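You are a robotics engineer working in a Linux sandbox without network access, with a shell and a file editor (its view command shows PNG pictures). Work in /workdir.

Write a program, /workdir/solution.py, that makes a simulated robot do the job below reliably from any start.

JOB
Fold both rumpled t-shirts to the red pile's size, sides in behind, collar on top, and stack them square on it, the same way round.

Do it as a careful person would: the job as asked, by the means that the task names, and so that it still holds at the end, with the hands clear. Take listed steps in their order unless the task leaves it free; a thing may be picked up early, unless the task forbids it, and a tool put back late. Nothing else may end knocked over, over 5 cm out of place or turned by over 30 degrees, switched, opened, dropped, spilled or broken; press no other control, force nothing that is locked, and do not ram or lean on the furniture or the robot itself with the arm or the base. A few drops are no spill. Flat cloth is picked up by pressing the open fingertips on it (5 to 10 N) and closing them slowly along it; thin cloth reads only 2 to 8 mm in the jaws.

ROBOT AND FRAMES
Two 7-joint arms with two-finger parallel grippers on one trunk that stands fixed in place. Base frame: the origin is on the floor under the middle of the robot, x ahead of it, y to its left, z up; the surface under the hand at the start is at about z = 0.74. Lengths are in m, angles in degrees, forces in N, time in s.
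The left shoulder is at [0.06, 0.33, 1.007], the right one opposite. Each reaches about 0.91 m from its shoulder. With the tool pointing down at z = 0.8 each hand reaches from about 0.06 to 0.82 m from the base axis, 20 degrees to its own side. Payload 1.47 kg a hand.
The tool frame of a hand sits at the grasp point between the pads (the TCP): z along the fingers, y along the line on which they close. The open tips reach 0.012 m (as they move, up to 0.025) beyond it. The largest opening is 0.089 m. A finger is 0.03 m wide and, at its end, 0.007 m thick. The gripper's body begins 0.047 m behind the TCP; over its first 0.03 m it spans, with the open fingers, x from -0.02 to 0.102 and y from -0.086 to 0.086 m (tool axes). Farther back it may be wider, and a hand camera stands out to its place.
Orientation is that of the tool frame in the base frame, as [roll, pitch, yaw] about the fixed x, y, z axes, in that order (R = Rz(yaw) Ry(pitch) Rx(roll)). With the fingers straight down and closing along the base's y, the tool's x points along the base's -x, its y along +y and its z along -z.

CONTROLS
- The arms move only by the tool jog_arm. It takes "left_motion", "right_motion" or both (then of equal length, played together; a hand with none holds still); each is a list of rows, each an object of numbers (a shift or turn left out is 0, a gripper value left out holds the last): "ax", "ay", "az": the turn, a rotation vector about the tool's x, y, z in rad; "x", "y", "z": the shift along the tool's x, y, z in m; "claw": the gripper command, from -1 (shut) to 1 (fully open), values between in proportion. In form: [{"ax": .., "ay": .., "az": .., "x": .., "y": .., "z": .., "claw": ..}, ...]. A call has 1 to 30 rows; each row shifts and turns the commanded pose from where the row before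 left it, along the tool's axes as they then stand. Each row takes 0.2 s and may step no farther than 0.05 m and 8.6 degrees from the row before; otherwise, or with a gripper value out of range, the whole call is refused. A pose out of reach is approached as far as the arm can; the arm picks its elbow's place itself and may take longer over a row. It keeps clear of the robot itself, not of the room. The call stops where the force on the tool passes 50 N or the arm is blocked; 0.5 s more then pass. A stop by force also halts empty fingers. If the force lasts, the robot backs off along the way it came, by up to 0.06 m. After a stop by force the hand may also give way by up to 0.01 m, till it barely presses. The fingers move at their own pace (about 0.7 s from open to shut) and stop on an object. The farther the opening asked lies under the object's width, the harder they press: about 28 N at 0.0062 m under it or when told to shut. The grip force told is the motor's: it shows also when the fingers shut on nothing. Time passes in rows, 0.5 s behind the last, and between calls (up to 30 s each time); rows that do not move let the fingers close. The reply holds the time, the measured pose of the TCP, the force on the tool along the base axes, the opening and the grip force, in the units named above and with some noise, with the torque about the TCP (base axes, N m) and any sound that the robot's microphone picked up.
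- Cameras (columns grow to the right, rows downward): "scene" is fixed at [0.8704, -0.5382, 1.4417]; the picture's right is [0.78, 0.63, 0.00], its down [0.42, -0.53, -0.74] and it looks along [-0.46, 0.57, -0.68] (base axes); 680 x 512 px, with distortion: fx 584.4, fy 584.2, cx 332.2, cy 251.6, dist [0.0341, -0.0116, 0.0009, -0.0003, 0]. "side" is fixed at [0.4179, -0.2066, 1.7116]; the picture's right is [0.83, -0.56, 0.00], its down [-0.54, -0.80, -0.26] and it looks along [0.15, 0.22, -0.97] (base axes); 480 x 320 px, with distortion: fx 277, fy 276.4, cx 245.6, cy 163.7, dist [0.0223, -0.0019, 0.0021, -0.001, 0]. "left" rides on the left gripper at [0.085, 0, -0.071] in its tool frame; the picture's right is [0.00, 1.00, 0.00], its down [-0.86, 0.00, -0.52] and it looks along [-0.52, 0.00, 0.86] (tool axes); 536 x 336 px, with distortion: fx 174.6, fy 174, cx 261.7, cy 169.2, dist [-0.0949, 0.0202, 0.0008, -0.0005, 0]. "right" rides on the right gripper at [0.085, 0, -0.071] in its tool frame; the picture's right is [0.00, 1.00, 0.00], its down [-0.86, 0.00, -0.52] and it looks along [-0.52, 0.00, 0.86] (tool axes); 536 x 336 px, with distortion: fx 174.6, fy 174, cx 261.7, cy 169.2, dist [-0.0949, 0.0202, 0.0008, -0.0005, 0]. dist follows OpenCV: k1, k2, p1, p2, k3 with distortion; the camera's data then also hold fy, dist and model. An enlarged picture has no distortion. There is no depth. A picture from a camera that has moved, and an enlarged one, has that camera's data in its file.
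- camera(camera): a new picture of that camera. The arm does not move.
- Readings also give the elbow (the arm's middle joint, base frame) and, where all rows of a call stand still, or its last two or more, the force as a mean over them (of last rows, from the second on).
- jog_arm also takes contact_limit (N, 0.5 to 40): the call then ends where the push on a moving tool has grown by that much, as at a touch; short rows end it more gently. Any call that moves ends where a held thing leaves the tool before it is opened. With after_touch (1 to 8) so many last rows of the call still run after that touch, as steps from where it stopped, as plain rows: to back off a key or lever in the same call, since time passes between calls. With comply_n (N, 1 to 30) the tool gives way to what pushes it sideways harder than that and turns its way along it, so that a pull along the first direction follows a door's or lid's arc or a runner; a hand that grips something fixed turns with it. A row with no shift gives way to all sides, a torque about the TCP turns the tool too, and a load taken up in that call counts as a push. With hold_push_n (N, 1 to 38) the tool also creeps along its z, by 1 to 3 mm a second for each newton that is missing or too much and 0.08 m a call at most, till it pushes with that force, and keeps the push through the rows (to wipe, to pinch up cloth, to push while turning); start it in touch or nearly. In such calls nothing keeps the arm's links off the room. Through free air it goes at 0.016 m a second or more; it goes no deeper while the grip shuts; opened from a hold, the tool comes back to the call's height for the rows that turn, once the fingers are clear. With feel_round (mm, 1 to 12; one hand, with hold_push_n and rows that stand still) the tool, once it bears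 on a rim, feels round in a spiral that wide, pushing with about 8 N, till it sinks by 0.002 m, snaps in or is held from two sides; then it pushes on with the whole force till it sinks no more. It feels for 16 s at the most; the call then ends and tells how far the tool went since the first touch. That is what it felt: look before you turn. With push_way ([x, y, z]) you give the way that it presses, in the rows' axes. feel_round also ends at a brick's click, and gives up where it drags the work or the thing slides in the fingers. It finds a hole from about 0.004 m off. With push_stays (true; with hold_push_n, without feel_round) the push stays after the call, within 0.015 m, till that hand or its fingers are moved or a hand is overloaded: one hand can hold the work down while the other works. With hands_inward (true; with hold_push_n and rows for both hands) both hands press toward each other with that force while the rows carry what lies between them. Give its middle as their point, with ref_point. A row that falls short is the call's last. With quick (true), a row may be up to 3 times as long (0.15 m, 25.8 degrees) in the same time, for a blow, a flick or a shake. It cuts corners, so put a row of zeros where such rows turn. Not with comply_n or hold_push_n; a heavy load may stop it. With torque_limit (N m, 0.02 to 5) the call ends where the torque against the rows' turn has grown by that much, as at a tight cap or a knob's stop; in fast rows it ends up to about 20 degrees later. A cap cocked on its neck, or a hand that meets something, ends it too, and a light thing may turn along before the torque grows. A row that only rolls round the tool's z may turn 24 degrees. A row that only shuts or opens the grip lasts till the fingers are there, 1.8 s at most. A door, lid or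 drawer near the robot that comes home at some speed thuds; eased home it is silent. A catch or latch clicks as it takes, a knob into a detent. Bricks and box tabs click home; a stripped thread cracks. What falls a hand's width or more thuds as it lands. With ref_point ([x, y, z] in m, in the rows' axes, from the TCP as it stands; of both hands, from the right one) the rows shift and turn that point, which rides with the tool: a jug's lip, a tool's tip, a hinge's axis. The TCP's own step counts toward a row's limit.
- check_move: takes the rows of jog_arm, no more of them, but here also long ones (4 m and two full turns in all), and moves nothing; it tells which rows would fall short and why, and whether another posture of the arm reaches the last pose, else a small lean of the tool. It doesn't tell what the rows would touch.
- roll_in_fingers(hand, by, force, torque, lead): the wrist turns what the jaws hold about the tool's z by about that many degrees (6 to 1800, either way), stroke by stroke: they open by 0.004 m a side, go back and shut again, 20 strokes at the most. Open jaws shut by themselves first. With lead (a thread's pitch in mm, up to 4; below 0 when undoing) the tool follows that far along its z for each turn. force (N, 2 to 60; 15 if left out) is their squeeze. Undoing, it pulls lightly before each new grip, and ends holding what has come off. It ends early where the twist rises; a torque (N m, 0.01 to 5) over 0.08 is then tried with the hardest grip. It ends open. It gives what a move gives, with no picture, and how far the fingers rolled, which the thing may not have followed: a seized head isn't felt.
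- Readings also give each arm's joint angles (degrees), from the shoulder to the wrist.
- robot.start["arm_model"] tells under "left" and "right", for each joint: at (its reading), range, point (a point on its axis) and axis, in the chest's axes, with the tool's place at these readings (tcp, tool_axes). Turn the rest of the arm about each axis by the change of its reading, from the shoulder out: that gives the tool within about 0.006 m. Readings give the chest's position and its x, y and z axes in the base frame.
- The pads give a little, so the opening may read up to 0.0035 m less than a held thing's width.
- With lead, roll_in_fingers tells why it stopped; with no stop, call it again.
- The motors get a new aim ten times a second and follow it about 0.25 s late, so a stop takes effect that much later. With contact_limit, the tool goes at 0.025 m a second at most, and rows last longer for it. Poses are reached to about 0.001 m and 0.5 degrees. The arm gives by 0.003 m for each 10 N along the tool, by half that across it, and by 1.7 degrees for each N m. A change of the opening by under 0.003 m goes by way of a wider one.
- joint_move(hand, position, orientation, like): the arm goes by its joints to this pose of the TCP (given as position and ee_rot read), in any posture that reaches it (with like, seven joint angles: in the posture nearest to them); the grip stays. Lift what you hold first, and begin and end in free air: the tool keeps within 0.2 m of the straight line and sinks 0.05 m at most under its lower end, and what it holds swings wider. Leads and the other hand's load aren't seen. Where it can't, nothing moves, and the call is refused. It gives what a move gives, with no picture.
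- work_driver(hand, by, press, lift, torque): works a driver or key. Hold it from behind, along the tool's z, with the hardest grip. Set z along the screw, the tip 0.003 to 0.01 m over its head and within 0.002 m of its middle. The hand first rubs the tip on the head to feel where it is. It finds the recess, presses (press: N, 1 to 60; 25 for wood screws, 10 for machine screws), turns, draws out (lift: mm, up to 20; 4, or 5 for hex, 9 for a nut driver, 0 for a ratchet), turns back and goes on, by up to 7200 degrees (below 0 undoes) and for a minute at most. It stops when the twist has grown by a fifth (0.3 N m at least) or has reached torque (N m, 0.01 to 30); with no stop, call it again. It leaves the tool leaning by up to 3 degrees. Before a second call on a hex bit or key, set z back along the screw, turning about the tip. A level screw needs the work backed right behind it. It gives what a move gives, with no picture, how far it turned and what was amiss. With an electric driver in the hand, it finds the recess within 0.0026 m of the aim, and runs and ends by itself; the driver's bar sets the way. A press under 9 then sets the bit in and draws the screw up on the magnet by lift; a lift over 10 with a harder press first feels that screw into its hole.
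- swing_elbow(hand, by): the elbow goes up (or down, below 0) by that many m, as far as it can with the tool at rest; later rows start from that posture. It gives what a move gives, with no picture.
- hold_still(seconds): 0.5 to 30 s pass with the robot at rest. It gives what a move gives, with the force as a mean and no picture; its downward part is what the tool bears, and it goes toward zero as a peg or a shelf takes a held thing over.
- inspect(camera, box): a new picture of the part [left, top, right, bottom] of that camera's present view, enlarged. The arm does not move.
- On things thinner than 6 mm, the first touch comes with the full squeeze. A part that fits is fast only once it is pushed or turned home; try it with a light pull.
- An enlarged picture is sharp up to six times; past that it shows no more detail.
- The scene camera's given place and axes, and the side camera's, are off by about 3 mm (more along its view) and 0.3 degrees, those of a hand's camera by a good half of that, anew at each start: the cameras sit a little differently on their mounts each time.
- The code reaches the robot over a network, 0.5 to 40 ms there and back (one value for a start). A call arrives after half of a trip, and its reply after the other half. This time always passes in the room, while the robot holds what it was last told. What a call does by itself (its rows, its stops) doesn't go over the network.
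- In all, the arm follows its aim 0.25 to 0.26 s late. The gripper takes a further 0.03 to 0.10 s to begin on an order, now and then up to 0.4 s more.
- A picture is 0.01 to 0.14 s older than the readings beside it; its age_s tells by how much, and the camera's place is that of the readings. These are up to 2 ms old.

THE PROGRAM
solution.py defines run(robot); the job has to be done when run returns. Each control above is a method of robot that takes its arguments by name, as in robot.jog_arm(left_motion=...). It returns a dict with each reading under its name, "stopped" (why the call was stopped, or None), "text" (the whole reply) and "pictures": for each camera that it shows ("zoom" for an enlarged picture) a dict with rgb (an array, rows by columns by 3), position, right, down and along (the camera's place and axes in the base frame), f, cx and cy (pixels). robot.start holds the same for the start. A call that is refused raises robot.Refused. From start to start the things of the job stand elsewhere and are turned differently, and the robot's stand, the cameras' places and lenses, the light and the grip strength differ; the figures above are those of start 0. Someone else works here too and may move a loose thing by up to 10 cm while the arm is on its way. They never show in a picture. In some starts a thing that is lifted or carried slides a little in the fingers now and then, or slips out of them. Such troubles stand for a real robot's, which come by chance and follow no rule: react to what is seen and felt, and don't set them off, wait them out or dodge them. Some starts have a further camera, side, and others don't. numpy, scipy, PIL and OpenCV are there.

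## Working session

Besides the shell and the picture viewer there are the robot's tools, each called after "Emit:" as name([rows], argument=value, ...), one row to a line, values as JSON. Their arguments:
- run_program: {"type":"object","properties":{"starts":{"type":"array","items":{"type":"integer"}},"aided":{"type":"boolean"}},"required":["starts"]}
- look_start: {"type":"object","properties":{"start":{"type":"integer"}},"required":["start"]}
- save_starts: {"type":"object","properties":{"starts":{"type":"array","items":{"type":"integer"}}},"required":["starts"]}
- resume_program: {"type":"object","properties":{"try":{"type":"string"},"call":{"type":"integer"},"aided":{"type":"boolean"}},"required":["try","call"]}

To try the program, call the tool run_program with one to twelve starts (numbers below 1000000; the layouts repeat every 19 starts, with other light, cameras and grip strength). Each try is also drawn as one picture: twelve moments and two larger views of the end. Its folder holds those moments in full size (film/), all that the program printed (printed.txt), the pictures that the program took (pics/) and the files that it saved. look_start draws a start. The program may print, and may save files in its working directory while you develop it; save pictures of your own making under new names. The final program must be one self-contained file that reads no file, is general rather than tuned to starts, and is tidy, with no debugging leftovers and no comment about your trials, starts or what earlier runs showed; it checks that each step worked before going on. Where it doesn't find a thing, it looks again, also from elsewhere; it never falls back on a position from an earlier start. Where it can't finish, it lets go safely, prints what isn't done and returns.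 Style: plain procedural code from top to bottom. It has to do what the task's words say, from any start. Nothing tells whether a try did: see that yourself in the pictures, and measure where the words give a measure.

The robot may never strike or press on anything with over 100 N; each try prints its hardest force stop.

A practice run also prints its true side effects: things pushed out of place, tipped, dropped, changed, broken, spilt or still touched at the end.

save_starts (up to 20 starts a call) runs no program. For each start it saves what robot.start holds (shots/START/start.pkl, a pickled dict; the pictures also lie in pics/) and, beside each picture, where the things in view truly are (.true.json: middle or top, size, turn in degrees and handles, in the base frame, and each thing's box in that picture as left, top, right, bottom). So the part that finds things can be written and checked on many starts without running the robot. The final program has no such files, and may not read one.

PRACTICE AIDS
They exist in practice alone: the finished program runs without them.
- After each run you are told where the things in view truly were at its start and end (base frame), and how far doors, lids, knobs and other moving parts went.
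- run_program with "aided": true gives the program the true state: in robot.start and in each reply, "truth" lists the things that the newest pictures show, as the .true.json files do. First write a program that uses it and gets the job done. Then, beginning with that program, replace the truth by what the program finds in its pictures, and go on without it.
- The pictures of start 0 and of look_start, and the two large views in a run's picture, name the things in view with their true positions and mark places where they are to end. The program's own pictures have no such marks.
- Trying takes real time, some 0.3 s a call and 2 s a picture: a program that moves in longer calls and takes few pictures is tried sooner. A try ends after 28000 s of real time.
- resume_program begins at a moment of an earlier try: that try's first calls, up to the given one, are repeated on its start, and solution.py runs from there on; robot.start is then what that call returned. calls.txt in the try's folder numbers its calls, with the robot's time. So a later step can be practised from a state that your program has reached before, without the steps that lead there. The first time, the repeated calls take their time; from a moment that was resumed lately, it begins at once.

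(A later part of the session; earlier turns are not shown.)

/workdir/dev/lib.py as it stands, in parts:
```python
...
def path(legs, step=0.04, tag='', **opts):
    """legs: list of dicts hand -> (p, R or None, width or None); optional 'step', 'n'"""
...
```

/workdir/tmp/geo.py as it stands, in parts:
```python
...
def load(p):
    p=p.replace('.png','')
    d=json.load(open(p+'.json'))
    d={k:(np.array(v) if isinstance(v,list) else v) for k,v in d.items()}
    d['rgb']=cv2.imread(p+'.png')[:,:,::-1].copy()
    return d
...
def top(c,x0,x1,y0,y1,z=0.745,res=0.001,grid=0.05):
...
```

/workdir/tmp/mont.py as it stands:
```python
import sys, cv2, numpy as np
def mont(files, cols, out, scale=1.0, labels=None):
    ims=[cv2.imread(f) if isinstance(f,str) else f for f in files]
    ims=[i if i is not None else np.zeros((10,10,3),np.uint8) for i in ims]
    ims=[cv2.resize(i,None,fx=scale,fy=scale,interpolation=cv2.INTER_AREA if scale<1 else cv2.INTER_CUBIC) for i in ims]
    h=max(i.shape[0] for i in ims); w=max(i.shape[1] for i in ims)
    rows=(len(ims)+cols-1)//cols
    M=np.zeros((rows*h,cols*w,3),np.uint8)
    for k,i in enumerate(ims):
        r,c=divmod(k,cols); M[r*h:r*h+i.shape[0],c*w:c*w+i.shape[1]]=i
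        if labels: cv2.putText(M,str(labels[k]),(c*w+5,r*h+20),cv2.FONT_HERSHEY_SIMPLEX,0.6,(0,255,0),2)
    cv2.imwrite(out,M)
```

Emit:
run_program(starts=[4,23,42,61,80,99,118,137,156,175,194,213])

```text
start 4: the program ran to its end; ended at 98 s after 42 calls; force stops 0; side effects: sample pile was pushed out of place; picture: runs/014_start4/film.png
truly, at the start (base frame, m): yellow t-shirt middle [0.532, 0.259, 0.753]; cream t-shirt middle [0.557, -0.258, 0.751]; sample basket middle [0.547, 0.279, 0.765], turned -85.0 degrees
truly, at the end (base frame, m): yellow t-shirt middle [0.532, 0.259, 0.753]; cream t-shirt middle [0.516, -0.367, 0.795]; sample basket middle [0.547, 0.279, 0.765], turned -85.0 degrees; folded red t-shirt middle [0.512, -0.362, 0.771], turned -86.0 degrees; folded red t-shirt middle [0.514, -0.366, 0.75], turned -88.0 degrees
jog_arm stretch rows=14 stopped in row 12 (right hand): the force on the tool changed by as much as was asked; the commanded pose now lies on the row's line, as far along as the tool got
jog_arm stretch rows=14 STOPPED stopped in row 12 (right hand): the force on the tool changed by as much as was asked; the commanded pose now lies on the row's line, as far along as the tool got
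real 1027.53214097023

start 23: the program ran to its end; ended at 102 s after 42 calls; force stops 0; side effects: sample pile was pushed out of place; picture: runs/014_start23/film.png
truly, at the start (base frame, m): yellow t-shirt middle [0.532, 0.259, 0.753]; cream t-shirt middle [0.557, -0.258, 0.751]; sample basket middle [0.547, 0.279, 0.765], turned -85.0 degrees
truly, at the end (base frame, m): yellow t-shirt middle [0.532, 0.259, 0.753]; cream t-shirt middle [0.477, -0.371, 0.799]; sample basket middle [0.547, 0.279, 0.765], turned -85.0 degrees; folded red t-shirt middle [0.513, -0.36, 0.771], turned -86.0 degrees; folded red t-shirt middle [0.515, -0.365, 0.75], turned -88.0 degrees
jog_arm stretch rows=13 stopped in row 9 (right hand): the force on the tool changed by as much as was asked; the commanded pose now lies on the row's line, as far along as the tool got
jog_arm stretch rows=13 STOPPED stopped in row 9 (right hand): the force on the tool changed by as much as was asked; the commanded pose now lies on the row's line, as far along as the tool got
real 1162.17684841156

start 42: the program ran to its end; ended at 104 s after 42 calls; force stops 0; side effects: sample pile was pushed out of place; picture: runs/014_start42/film.png
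truly, at the start (base frame, m): yellow t-shirt middle [0.532, 0.259, 0.753]; cream t-shirt middle [0.557, -0.258, 0.751]; sample basket middle [0.547, 0.279, 0.765], turned -85.0 degrees
truly, at the end (base frame, m): yellow t-shirt middle [0.532, 0.259, 0.753]; cream t-shirt middle [0.497, -0.355, 0.794]; sample basket middle [0.547, 0.279, 0.765], turned -85.0 degrees; folded red t-shirt middle [0.513, -0.36, 0.771], turned -87.0 degrees; folded red t-shirt middle [0.515, -0.364, 0.75], turned -88.0 degrees
jog_arm stretch rows=14 stopped in row 9 (right hand): the force on the tool changed by as much as was asked; the commanded pose now lies on the row's line, as far along as the tool got
jog_arm stretch rows=14 STOPPED stopped in row 9 (right hand): the force on the tool changed by as much as was asked; the commanded pose now lies on the row's line, as far along as the tool got
real 1055.7824535369873

start 61: the program ran to its end; ended at 101 s after 42 calls; force stops 0; side effects: sample pile was pushed out of place; picture: runs/014_start61/film.png
truly, at the start (base frame, m): yellow t-shirt middle [0.532, 0.259, 0.753]; cream t-shirt middle [0.557, -0.258, 0.751]; sample basket middle [0.547, 0.279, 0.765], turned -85.0 degrees
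truly, at the end (base frame, m): yellow t-shirt middle [0.532, 0.259, 0.753]; cream t-shirt middle [0.506, -0.357, 0.792]; sample basket middle [0.547, 0.279, 0.765], turned -85.0 degrees; folded red t-shirt middle [0.515, -0.361, 0.771], turned -86.0 degrees; folded red t-shirt middle [0.517, -0.366, 0.75], turned -89.0 degrees
jog_arm stretch rows=13 stopped in row 11 (right hand): the force on the tool changed by as much as was asked; the commanded pose now lies on the row's line, as far along as the tool got
jog_arm stretch rows=13 STOPPED stopped in row 11 (right hand): the force on the tool changed by as much as was asked; the commanded pose now lies on the row's line, as far along as the tool got
real 1067.3178720474243

start 80: the program ran to its end; ended at 106 s after 42 calls; force stops 0; side effects: sample pile was pushed out of place; picture: runs/014_start80/film.png
truly, at the start (base frame, m): yellow t-shirt middle [0.532, 0.259, 0.753]; cream t-shirt middle [0.557, -0.258, 0.751]; sample basket middle [0.547, 0.279, 0.765], turned -85.0 degrees
truly, at the end (base frame, m): yellow t-shirt middle [0.532, 0.259, 0.753]; cream t-shirt middle [0.498, -0.361, 0.798]; sample basket middle [0.547, 0.279, 0.765], turned -85.0 degrees; folded red t-shirt middle [0.514, -0.365, 0.771], turned -86.0 degrees
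jog_arm stretch rows=13 stopped in row 8 (right hand): the force on the tool changed by as much as was asked; the commanded pose now lies on the row's line, as far along as the tool got
jog_arm stretch rows=13 STOPPED stopped in row 8 (right hand): the force on the tool changed by as much as was asked; the commanded pose now lies on the row's line, as far along as the tool got
real 1156.6010024547577

start 99: the program ran to its end; ended at 101 s after 42 calls; force stops 0; side effects: sample pile was pushed out of place; picture: runs/014_start99/film.png
truly, at the start (base frame, m): yellow t-shirt middle [0.532, 0.259, 0.753]; cream t-shirt middle [0.557, -0.258, 0.751]; sample basket middle [0.547, 0.279, 0.765], turned -85.0 degrees
truly, at the end (base frame, m): yellow t-shirt middle [0.532, 0.259, 0.753]; cream t-shirt middle [0.502, -0.373, 0.798]; sample basket middle [0.547, 0.279, 0.765], turned -85.0 degrees; folded red t-shirt middle [0.513, -0.362, 0.771], turned -86.0 degrees; folded red t-shirt middle [0.515, -0.366, 0.75], turned -88.0 degrees
jog_arm stretch rows=12 stopped in row 6 (right hand): the force on the tool changed by as much as was asked; the commanded pose now lies on the row's line, as far along as the tool got
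jog_arm stretch rows=12 STOPPED stopped in row 6 (right hand): the force on the tool changed by as much as was asked; the commanded pose now lies on the row's line, as far along as the tool got
real 1077.038283586502

start 118: the program ran to its end; ended at 101 s after 42 calls; force stops 0; side effects: sample pile was pushed out of place; picture: runs/014_start118/film.png
truly, at the start (base frame, m): yellow t-shirt middle [0.532, 0.259, 0.753]; cream t-shirt middle [0.557, -0.258, 0.751]; sample basket middle [0.547, 0.279, 0.765], turned -85.0 degrees
truly, at the end (base frame, m): yellow t-shirt middle [0.532, 0.259, 0.753]; cream t-shirt middle [0.499, -0.366, 0.794]; sample basket middle [0.547, 0.279, 0.765], turned -85.0 degrees; folded red t-shirt middle [0.513, -0.361, 0.771], turned -86.0 degrees; folded red t-shirt middle [0.516, -0.364, 0.75], turned -88.0 degrees
jog_arm stretch rows=13 stopped in row 7 (right hand): the force on the tool changed by as much as was asked; the commanded pose now lies on the row's line, as far along as the tool got
jog_arm stretch rows=13 STOPPED stopped in row 7 (right hand): the force on the tool changed by as much as was asked; the commanded pose now lies on the row's line, as far along as the tool got
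real 1074.0917370319366

start 137: the program crashed; ended at 38 s after 15 calls; force stops 0; side effects: none; picture: runs/014_start137/film.png
truly, at the start (base frame, m): yellow t-shirt middle [0.532, 0.259, 0.753]; cream t-shirt middle [0.557, -0.258, 0.751]; sample basket middle [0.547, 0.279, 0.765], turned -85.0 degrees
truly, at the end (base frame, m): yellow t-shirt middle [0.532, 0.259, 0.753]; cream t-shirt middle [0.524, -0.23, 0.749]; sample basket middle [0.547, 0.279, 0.765], turned -85.0 degrees; folded red t-shirt middle [0.516, -0.575, 0.771], turned -89.0 degrees; folded red t-shirt middle [0.515, -0.583, 0.75], turned -91.0 degrees
jog_arm stretch rows=13 stopped in row 8 (right hand): the force on the tool changed by as much as was asked; the commanded pose now lies on the row's line, as far along as the tool got
jog_arm stretch rows=13 STOPPED stopped in row 8 (right hand): the force on the tool changed by as much as was asked; the commanded pose now lies on the row's line, as far along as the tool got
Traceback (most recent call last):
  File "solution.py", line 259, in run
    flyto('right', [*a, 0.12], ya); flyto('left', [*b, 0.12], -90)
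                                    ~~~~~^^^^^^^^^^^^^^^^^^^^^^^^^
  File "solution.py", line 189, in flyto
    return jmove(h, g[0], g[1], seed(h, p, yaw))
  File "solution.py", line 82, in jmove
    return call('joint_move', h, hand=h, position=[float(v) for v in p], orientation=[float(v) for v in Rot.from_matrix(R).as_euler('xyz', degrees=True)], **kw)
  File "solution.py", line 36, in call
    r = getattr(ROBOT, name)(**kw)
Refused: it found no way there; nothing moved

start 156: the program ran to its end; ended at 103 s after 42 calls; force stops 0; side effects: sample pile was pushed out of place; picture: runs/014_start156/film.png
truly, at the start (base frame, m): yellow t-shirt middle [0.532, 0.259, 0.753]; cream t-shirt middle [0.557, -0.258, 0.751]; sample basket middle [0.547, 0.279, 0.765], turned -85.0 degrees
truly, at the end (base frame, m): yellow t-shirt middle [0.532, 0.259, 0.753]; cream t-shirt middle [0.506, -0.362, 0.792]; sample basket middle [0.547, 0.279, 0.765], turned -85.0 degrees; folded red t-shirt middle [0.513, -0.362, 0.771], turned -86.0 degrees; folded red t-shirt middle [0.515, -0.365, 0.75], turned -88.0 degrees
jog_arm stretch rows=14 stopped in row 9 (right hand): the force on the tool changed by as much as was asked; the commanded pose now lies on the row's line, as far along as the tool got
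jog_arm stretch rows=14 STOPPED stopped in row 9 (right hand): the force on the tool changed by as much as was asked; the commanded pose now lies on the row's line, as far along as the tool got
real 1056.987991809845

start 175: the program crashed; ended at 94 s after 40 calls; force stops 2, the hardest at 50 N; side effects: sample pile was pushed out of place; sample cream is still touched; picture: runs/014_start175/film.png
truly, at the start (base frame, m): yellow t-shirt middle [0.532, 0.259, 0.753]; cream t-shirt middle [0.557, -0.258, 0.751]; sample basket middle [0.547, 0.279, 0.765], turned -85.0 degrees
truly, at the end (base frame, m): yellow t-shirt middle [0.532, 0.259, 0.753]; cream t-shirt middle [0.496, -0.339, 0.791]; folded red t-shirt middle [0.485, -0.355, 0.771], turned -93.0 degrees; folded red t-shirt middle [0.491, -0.363, 0.75], turned -95.0 degrees
50 N (the readings are from after the stop); the commanded pose is now the measured one
jog_arm half rows=25 STOPPED stopped in row 12 (right hand): the force on the tool passed its limit at 50 N (the readings are from after the stop); the commanded pose is now the measured one
joint_move left stops so far: 1, the hardest at 50 N
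joint_move right stops so far: 1, the hardest at 50 N
jog_arm fetch rows=19 stops so far: 1, the hardest at 50 N
joint_move right stops so far: 1, the hardest at 50 N
joint_move right stops so far: 1, the hardest at 50 N
joint_move left stops so far: 1, the hardest at 50 N
jog_arm press rows=6 stops so far: 1, the hardest at 50 N
jog_arm shut rows=1 stops so far: 1, the hardest at 50 N
jog_arm carry rows=25 stops so far: 1, the hardest at 50 N
jog_arm carry rows=25 stopped in row 3 (left hand): the held thing left the tool; the commanded pose is now the measured one
jog_arm carry rows=25 STOPPED stopped in row 3 (left hand): the held thing left the tool; the commanded pose is now the measured one
jog_arm stack rows=30 stops so far: 2, the hardest at 50 N
jog_arm stack rows=30 stopped in row 14 (left hand): the force on the tool passed its limit at 50 N (the readings are from after the stop) (hand on the other arm); the commanded pose is now the measured one
jog_arm stack rows=30 STOPPED stopped in row 14 (left hand): the force on the tool passed its limit at 50 N (the readings are from after the stop) (hand on the other arm); the commanded pose is now the measured one
Traceback (most recent call last):
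  File "solution.py", line 327, in run
    fly('left', [0.5, 0.28, 1.05], -45)
    ~~~^^^^^^^^^^^^^^^^^^^^^^^^^^^^^^^^
  File "solution.py", line 105, in fly
    return jmove(h, p, tool(yaw, lean), seed(h, p, yaw))
  File "solution.py", line 82, in jmove
    return call('joint_move', h, hand=h, position=[float(v) for v in p], orientation=[float(v) for v in Rot.from_matrix(R).as_euler('xyz', degrees=True)], **kw)
  File "solution.py", line 36, in call
    r = getattr(ROBOT, name)(**kw)
Refused: it found no way there; nothing moved

start 194: the program crashed; ended at 56 s after 23 calls; force stops 0; side effects: none; picture: runs/014_start194/film.png
truly, at the start (base frame, m): yellow t-shirt middle [0.532, 0.259, 0.753]; cream t-shirt middle [0.557, -0.258, 0.751]; sample basket middle [0.547, 0.279, 0.765], turned -85.0 degrees
truly, at the end (base frame, m): yellow t-shirt middle [0.532, 0.259, 0.753]; cream t-shirt middle [0.504, -0.236, 0.75]; folded red t-shirt middle [0.516, -0.575, 0.771], turned -89.0 degrees; folded red t-shirt middle [0.515, -0.583, 0.75], turned -91.0 degrees; sample basket middle [0.547, 0.279, 0.765], turned -85.0 degrees
jog_arm stretch rows=13 stopped in row 6 (right hand): the force on the tool changed by as much as was asked; the commanded pose now lies on the row's line, as far along as the tool got
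jog_arm stretch rows=13 STOPPED stopped in row 6 (right hand): the force on the tool changed by as much as was asked; the commanded pose now lies on the row's line, as far along as the tool got
Traceback (most recent call last):
  File "solution.py", line 282, in run
    flyto('right', [*b, 0.12], 0); flyto('left', [*a, 0.1], lyaw, level=True)
                                   ~~~~~^^^^^^^^^^^^^^^^^^^^^^^^^^^^^^^^^^^^^
  File "solution.py", line 189, in flyto
    return jmove(h, g[0], g[1], seed(h, p, yaw))
  File "solution.py", line 82, in jmove
    return call('joint_move', h, hand=h, position=[float(v) for v in p], orientation=[float(v) for v in Rot.from_matrix(R).as_euler('xyz', degrees=True)], **kw)
  File "solution.py", line 36, in call
    r = getattr(ROBOT, name)(**kw)
Refused: it found no way there; nothing moved

start 213: the program ran to its end; ended at 103 s after 42 calls; force stops 0; side effects: sample pile was pushed out of place; picture: runs/014_start213/film.png
truly, at the start (base frame, m): yellow t-shirt middle [0.532, 0.259, 0.753]; cream t-shirt middle [0.557, -0.258, 0.751]; sample basket middle [0.547, 0.279, 0.765], turned -85.0 degrees
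truly, at the end (base frame, m): yellow t-shirt middle [0.532, 0.259, 0.753]; cream t-shirt middle [0.492, -0.367, 0.792]; sample basket middle [0.547, 0.279, 0.765], turned -85.0 degrees; folded red t-shirt middle [0.512, -0.363, 0.771], turned -86.0 degrees; folded red t-shirt middle [0.514, -0.367, 0.75], turned -88.0 degrees
jog_arm stretch rows=12 stopped in row 8 (right hand): the force on the tool changed by as much as was asked; the commanded pose now lies on the row's line, as far along as the tool got
jog_arm stretch rows=12 STOPPED stopped in row 8 (right hand): the force on the tool changed by as much as was asked; the commanded pose now lies on the row's line, as far along as the tool got
real 1138.8514385223389
```

```bash
cd /workdir; cat > tmp/grid.py <<'E'
import sys,glob,os; sys.path.insert(0,'/workdir/tmp')
from geo import *
# grid.py RUN k "box" res cols z : k-th zoom picture of each start
runs=sorted(glob.glob('/workdir/runs/%s*'%sys.argv[1]),key=lambda s:int(s.split('start')[-1]))
ks=[int(k) for k in sys.argv[2].split(',')]; box=eval(sys.argv[3]); res=float(sys.argv[4]); cols=int(sys.argv[5]); z=float(sys.argv[6]) if len(sys.argv)>6 else 0.747
ims=[];lab=[]
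for r in runs:
    fs=sorted(glob.glob(r+'/pics/*zoom.png'))
    for k in ks:
        if k<len(fs) and len(fs)>0:
            ims.append(top(load(fs[k]),*box,z,res)); lab.append(r.split('start')[-1])
mont(ims,cols,'/workdir/tmp/a.png',1,lab)
E
python3 tmp/grid.py 014 0 "(0.37,0.8,-0.47,0.04)" 0.0011 4; cp tmp/a.png tmp/b.png; python3 tmp/grid.py 014 1 "(0.37,0.66,-0.47,0.04)" 0.0011 4; for s in 4 23 42 61 80 99 118 137 156 175 194 213; do echo $s $(grep -E "variant|span" runs/014_start$s/log.txt); done
```

```text
4 variant 0 [0.683, -0.193] 0.045 0 0.018 0.07 -35 span 0.3796607565770148
23 variant 1 [0.674, -0.18] 0.045 1 0.018 0.07 -35 span 0.364829890619404
42 variant 2 [0.664, -0.166] 0.045 0 0.028 0.07 -55 span 0.36392796227474405
61 variant 3 [0.683, -0.193] 0.055 1 0.028 0.07 -55 span 0.37541036849671205
80 variant 4 [0.674, -0.18] 0.055 0 0.018 0.12 -35 span 0.3618867223650207
99 variant 5 [0.664, -0.166] 0.055 1 0.018 0.12 -35 span 0.3596059259290207
118 variant 6 [0.683, -0.193] 0.045 0 0.028 0.12 -55 span 0.36254357129778014
137 variant 7 [0.674, -0.18] 0.045 1 0.028 0.12 -55 span 0.3619188378475707
156 variant 8 [0.664, -0.166] 0.045 0 0.018 0.17 -35 span 0.36670692651180925
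175 variant 9 [0.683, -0.193] 0.055 1 0.018 0.17 -35 span 0.3733915802346203
194 variant 10 [0.674, -0.18] 0.055 0 0.028 0.17 -55 span 0.3597654840940804
213 variant 11 [0.664, -0.166] 0.055 1 0.028 0.17 -55 span 0.3654171904873654
```

View /workdir/tmp/b.png

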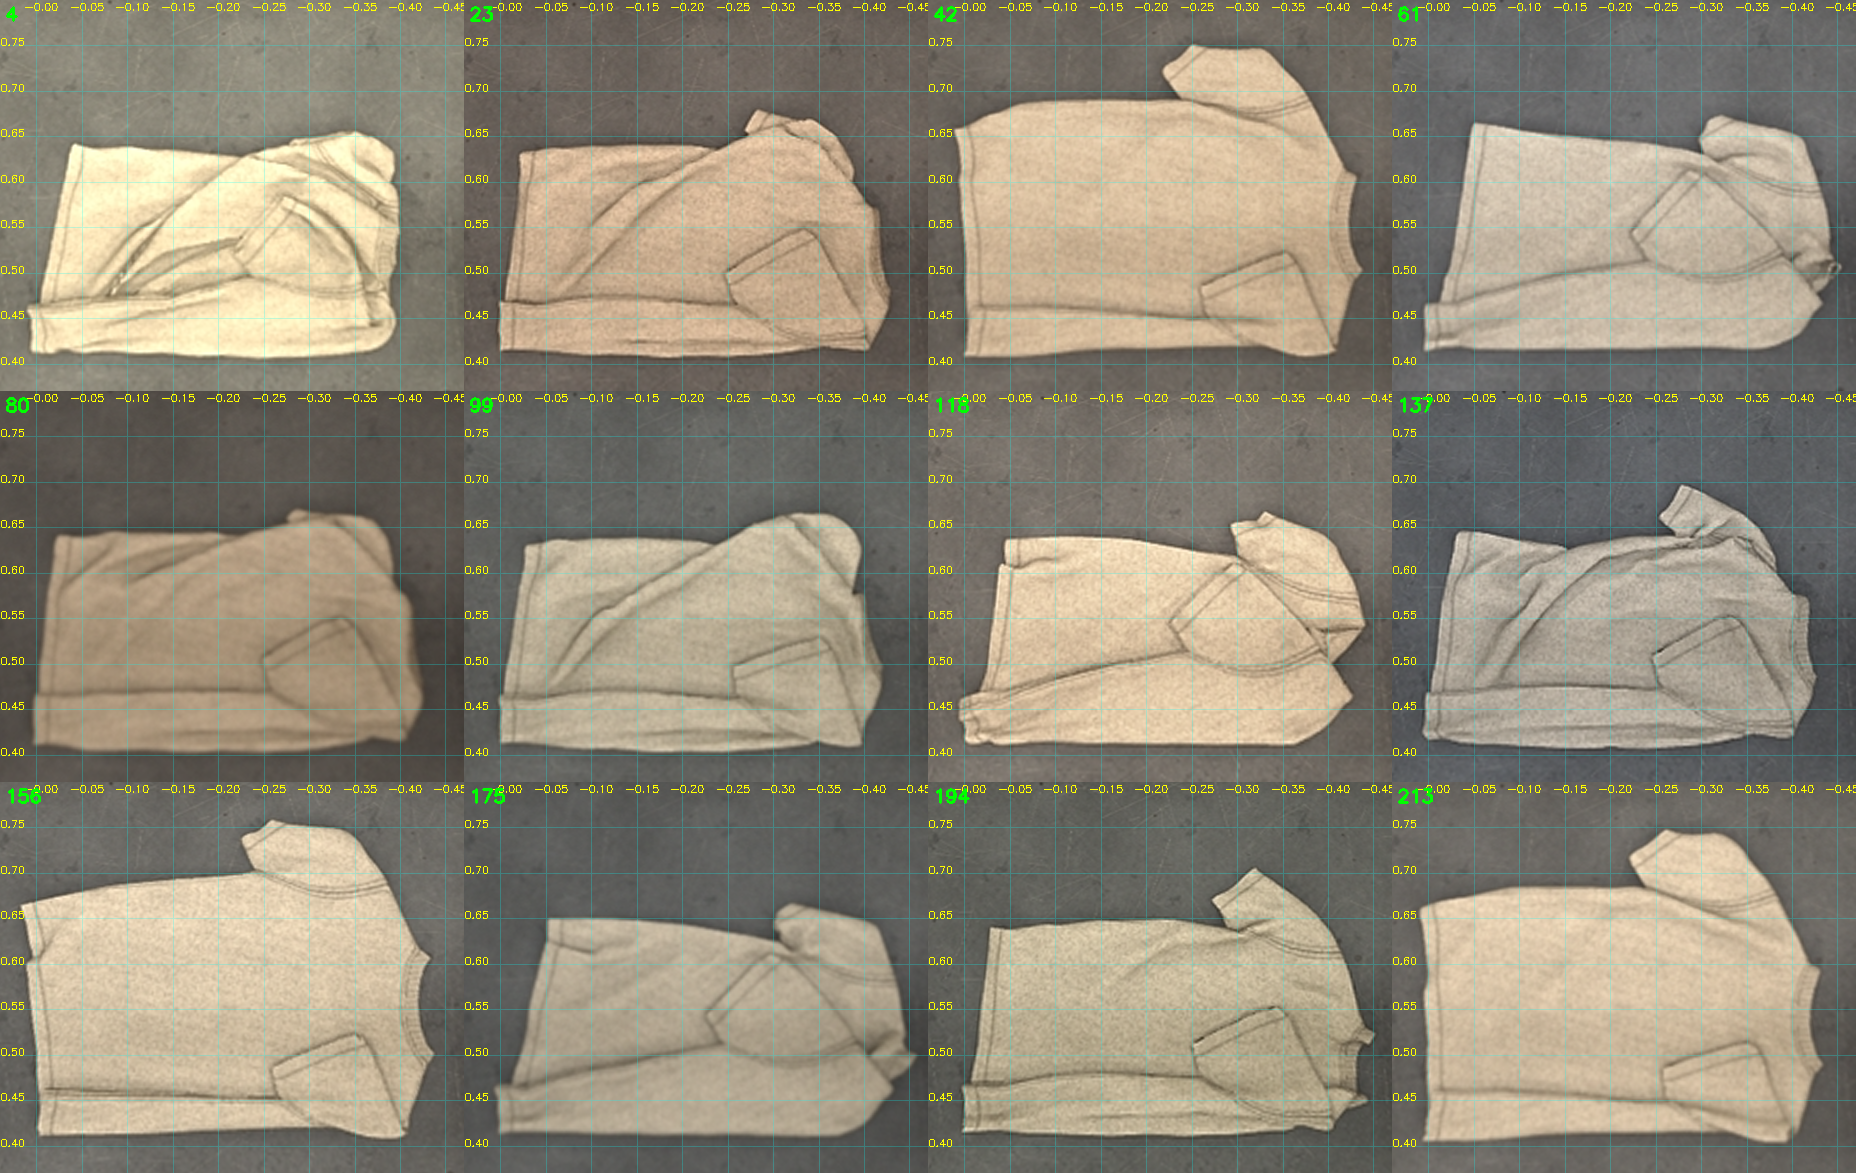

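View /workdir/tmp/a.png

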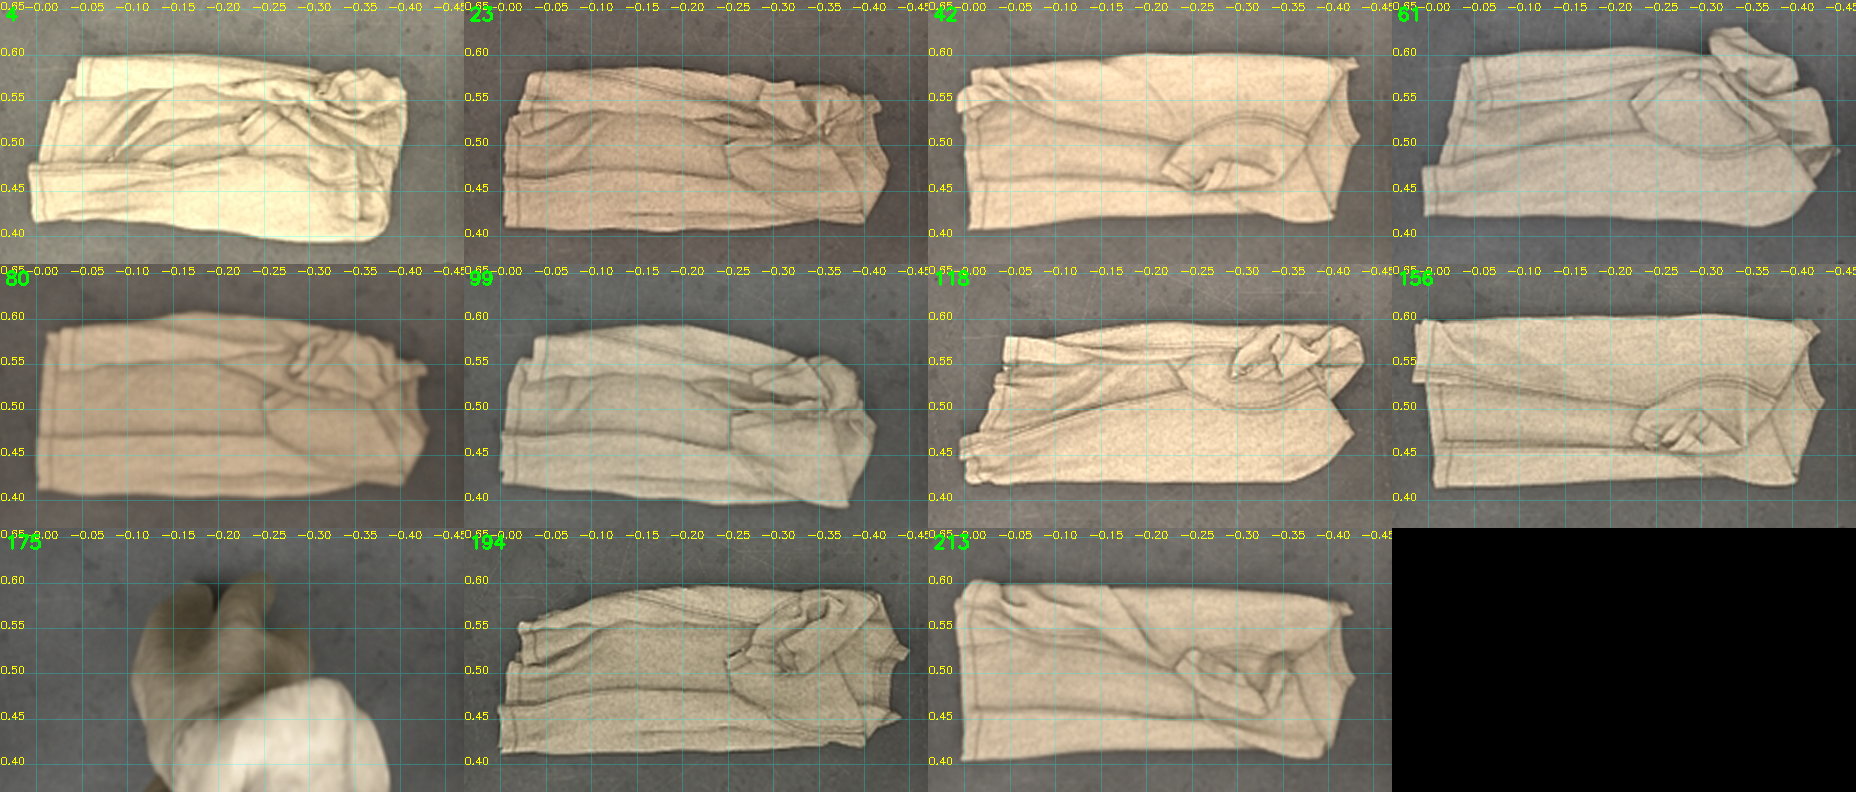

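```bash
cd /workdir; python3 tmp/grid.py 014 2 "(0.35,0.68,-0.5,0.06)" 0.0012 4 0.755; cp tmp/a.png tmp/b.png; python3 tmp/grid.py 014 3 "(0.33,0.68,-0.53,-0.2)" 0.0009 5 0.79; grep -B1 -A4 "half rows" runs/014_start175/log.txt | cut -c1-200; grep -A2 -E "half rows|carry rows|stack rows=30" runs/014_start156/log.txt | cut -c1-200;  grep -E "pinched|pile|^half" runs/014_start156/log.txt runs/014_start42/log.txt runs/014_start213/log.txt| cut -c14-; tail -4 runs/014_start137/log.txt;  tail -4 runs/014_start194/log.txt
```

```text
   pinched {'left': ([0.358, -0.378], 0.0), 'right': ([0.472, -0.342], 0.0077)}
jog_arm half rows=25 t=63.9 real=123
    l p=[0.341, -0.206, 0.889] F=[1.1, -0.6, -0.2] w=0.0000 g=17 q=[74, 17, -11, 122, 0, 13, 73]
    r p=[0.439, -0.186, 0.868] F=[1.7, -1.4, -0.1] w=0.0063 g=13 q=[-34, 40, 78, 116, -50, 94, 70]
    ! stops so far: 1, the hardest at 50 N
    ! stopped in row 12 (right hand): the force on the tool passed its limit at 50 N (the readings are from after the stop); the commanded pose is now the measured one
jog_arm half rows=24 t=66.9 real=96
    l p=[0.418, 0.151, 0.96] F=[0.1, -0.9, -1.0] w=0.0883 g=0 q=[2, -13, 23, 131, 5, 62, 22]
    r p=[0.58, -0.098, 0.959] F=[-0.8, -0.1, -0.3] w=0.0886 g=0 q=[36, 20, -14, 92, 5, 68, 21]
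--
jog_arm carry rows=19 t=93.3 real=130
    l p=[0.604, -0.259, 1.014] F=[0.1, -1.0, 0.6] w=0.0051 g=25 q=[35, 53, 26, 46, -16, 53, -33]
    r p=[0.616, -0.436, 1.013] F=[-0.2, 1.1, 0.4] w=0.0073 g=22 q=[-15, 7, 1, 105, 9, 55, 67]
t156/log.txt:   pinched {'left': ([0.457, -0.163], 0.0041)}
t156/log.txt:   pinched {'right': ([0.664, -0.166], 0.0042)}
t156/log.txt:   pinched {'left': ([0.661, -0.0], 0.0022), 'right': ([0.741, -0.325], 0.0028)}
t156/log.txt:half [ 0.436  -0.4005] [ 0.58   -0.4155] [ 0.4345 -0.013 ] [ 0.5785 -0.013 ]
t156/log.txt:   pinched {'left': ([0.436, -0.4], 0.0037), 'right': ([0.58, -0.416], 0.0025)}
t156/log.txt:pile [ 0.51548159 -0.36104721] 0.21144627034664154 0.17491503059864044 5.1944661140441895 grip [ 0.4105 -0.178 ] [ 0.5725 -0.196 ] 0.19699999999999995
t156/log.txt:   pinched {'left': ([0.41, -0.178], 0.0061), 'right': ([0.572, -0.196], 0.0081)}
t42/log.txt:   pinched {'left': ([0.457, -0.163], 0.0043)}
t42/log.txt:   pinched {'right': ([0.664, -0.166], 0.0035)}
t42/log.txt:   pinched {'left': ([0.644, -0.006], 0.0041), 'right': ([0.729, -0.317], 0.0041)}
t42/log.txt:half [ 0.4345 -0.4005] [ 0.5785 -0.4125] [ 0.427 -0.013] [ 0.5665 -0.013 ]
t42/log.txt:   pinched {'left': ([0.434, -0.4], 0.0041), 'right': ([0.578, -0.412], 0.0024)}
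t42/log.txt:pile [ 0.51395231 -0.35958964] 0.21291369199752808 0.17608843743801117 4.467154026031494 grip [ 0.409  -0.1495] [ 0.574 -0.166] 0.20975
t42/log.txt:   pinched {'left': ([0.409, -0.149], 0.0064), 'right': ([0.574, -0.166], 0.008)}
t213/log.txt:   pinched {'left': ([0.457, -0.163], 0.0062)}
t213/log.txt:   pinched {'right': ([0.664, -0.166], 0.0065)}
t213/log.txt:   pinched {'left': ([0.646, -0.008], 0.0024), 'right': ([0.717, -0.292], 0.0037)}
t213/log.txt:half [ 0.4255 -0.399 ] [ 0.568 -0.417] [ 0.424  -0.0055] [ 0.5815 -0.0055]
t213/log.txt:   pinched {'left': ([0.426, -0.399], 0.0041), 'right': ([0.568, -0.417], 0.0025)}
t213/log.txt:pile [ 0.50937718 -0.35934669] 0.21159236133098602 0.17537730932235718 3.691375494003296 grip [ 0.3985 -0.1705] [ 0.5725 -0.181 ] 0.18874999999999997
t213/log.txt:   pinched {'left': ([0.399, -0.17], 0.0052), 'right': ([0.572, -0.181], 0.0113)}
cuff [ 0.697 -0.281] hem [ 0.643  -0.0305] near 0.40900000000000003
joint_move right t=37.8 real=4
    l p=[0.5, 0.279, 1.05] F=[0.4, -0.9, -0.1] w=0.0882 g=0 q=[8, -7, -2, 111, 0, 76, -38]
    r p=[0.67, -0.255, 0.885] F=[0.0, -0.3, -0.1] w=0.0889 g=0 q=[5, 32, 2, 86, -1, 62, -107]
half [ 0.439  -0.4275] [ 0.5725 -0.4155] [ 0.4315 -0.0265] [ 0.5425 -0.0265]
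joint_move right t=55.6 real=3
    l p=[0.5, 0.28, 1.05] F=[-0.2, 0.2, -0.3] w=0.0887 g=0 q=[10, -7, -4, 111, 0, 76, -38]
    r p=[0.573, -0.415, 0.885] F=[0.3, 0.8, 0.0] w=0.0885 g=0 q=[-32, 16, 24, 113, -8, 53, -4]
```

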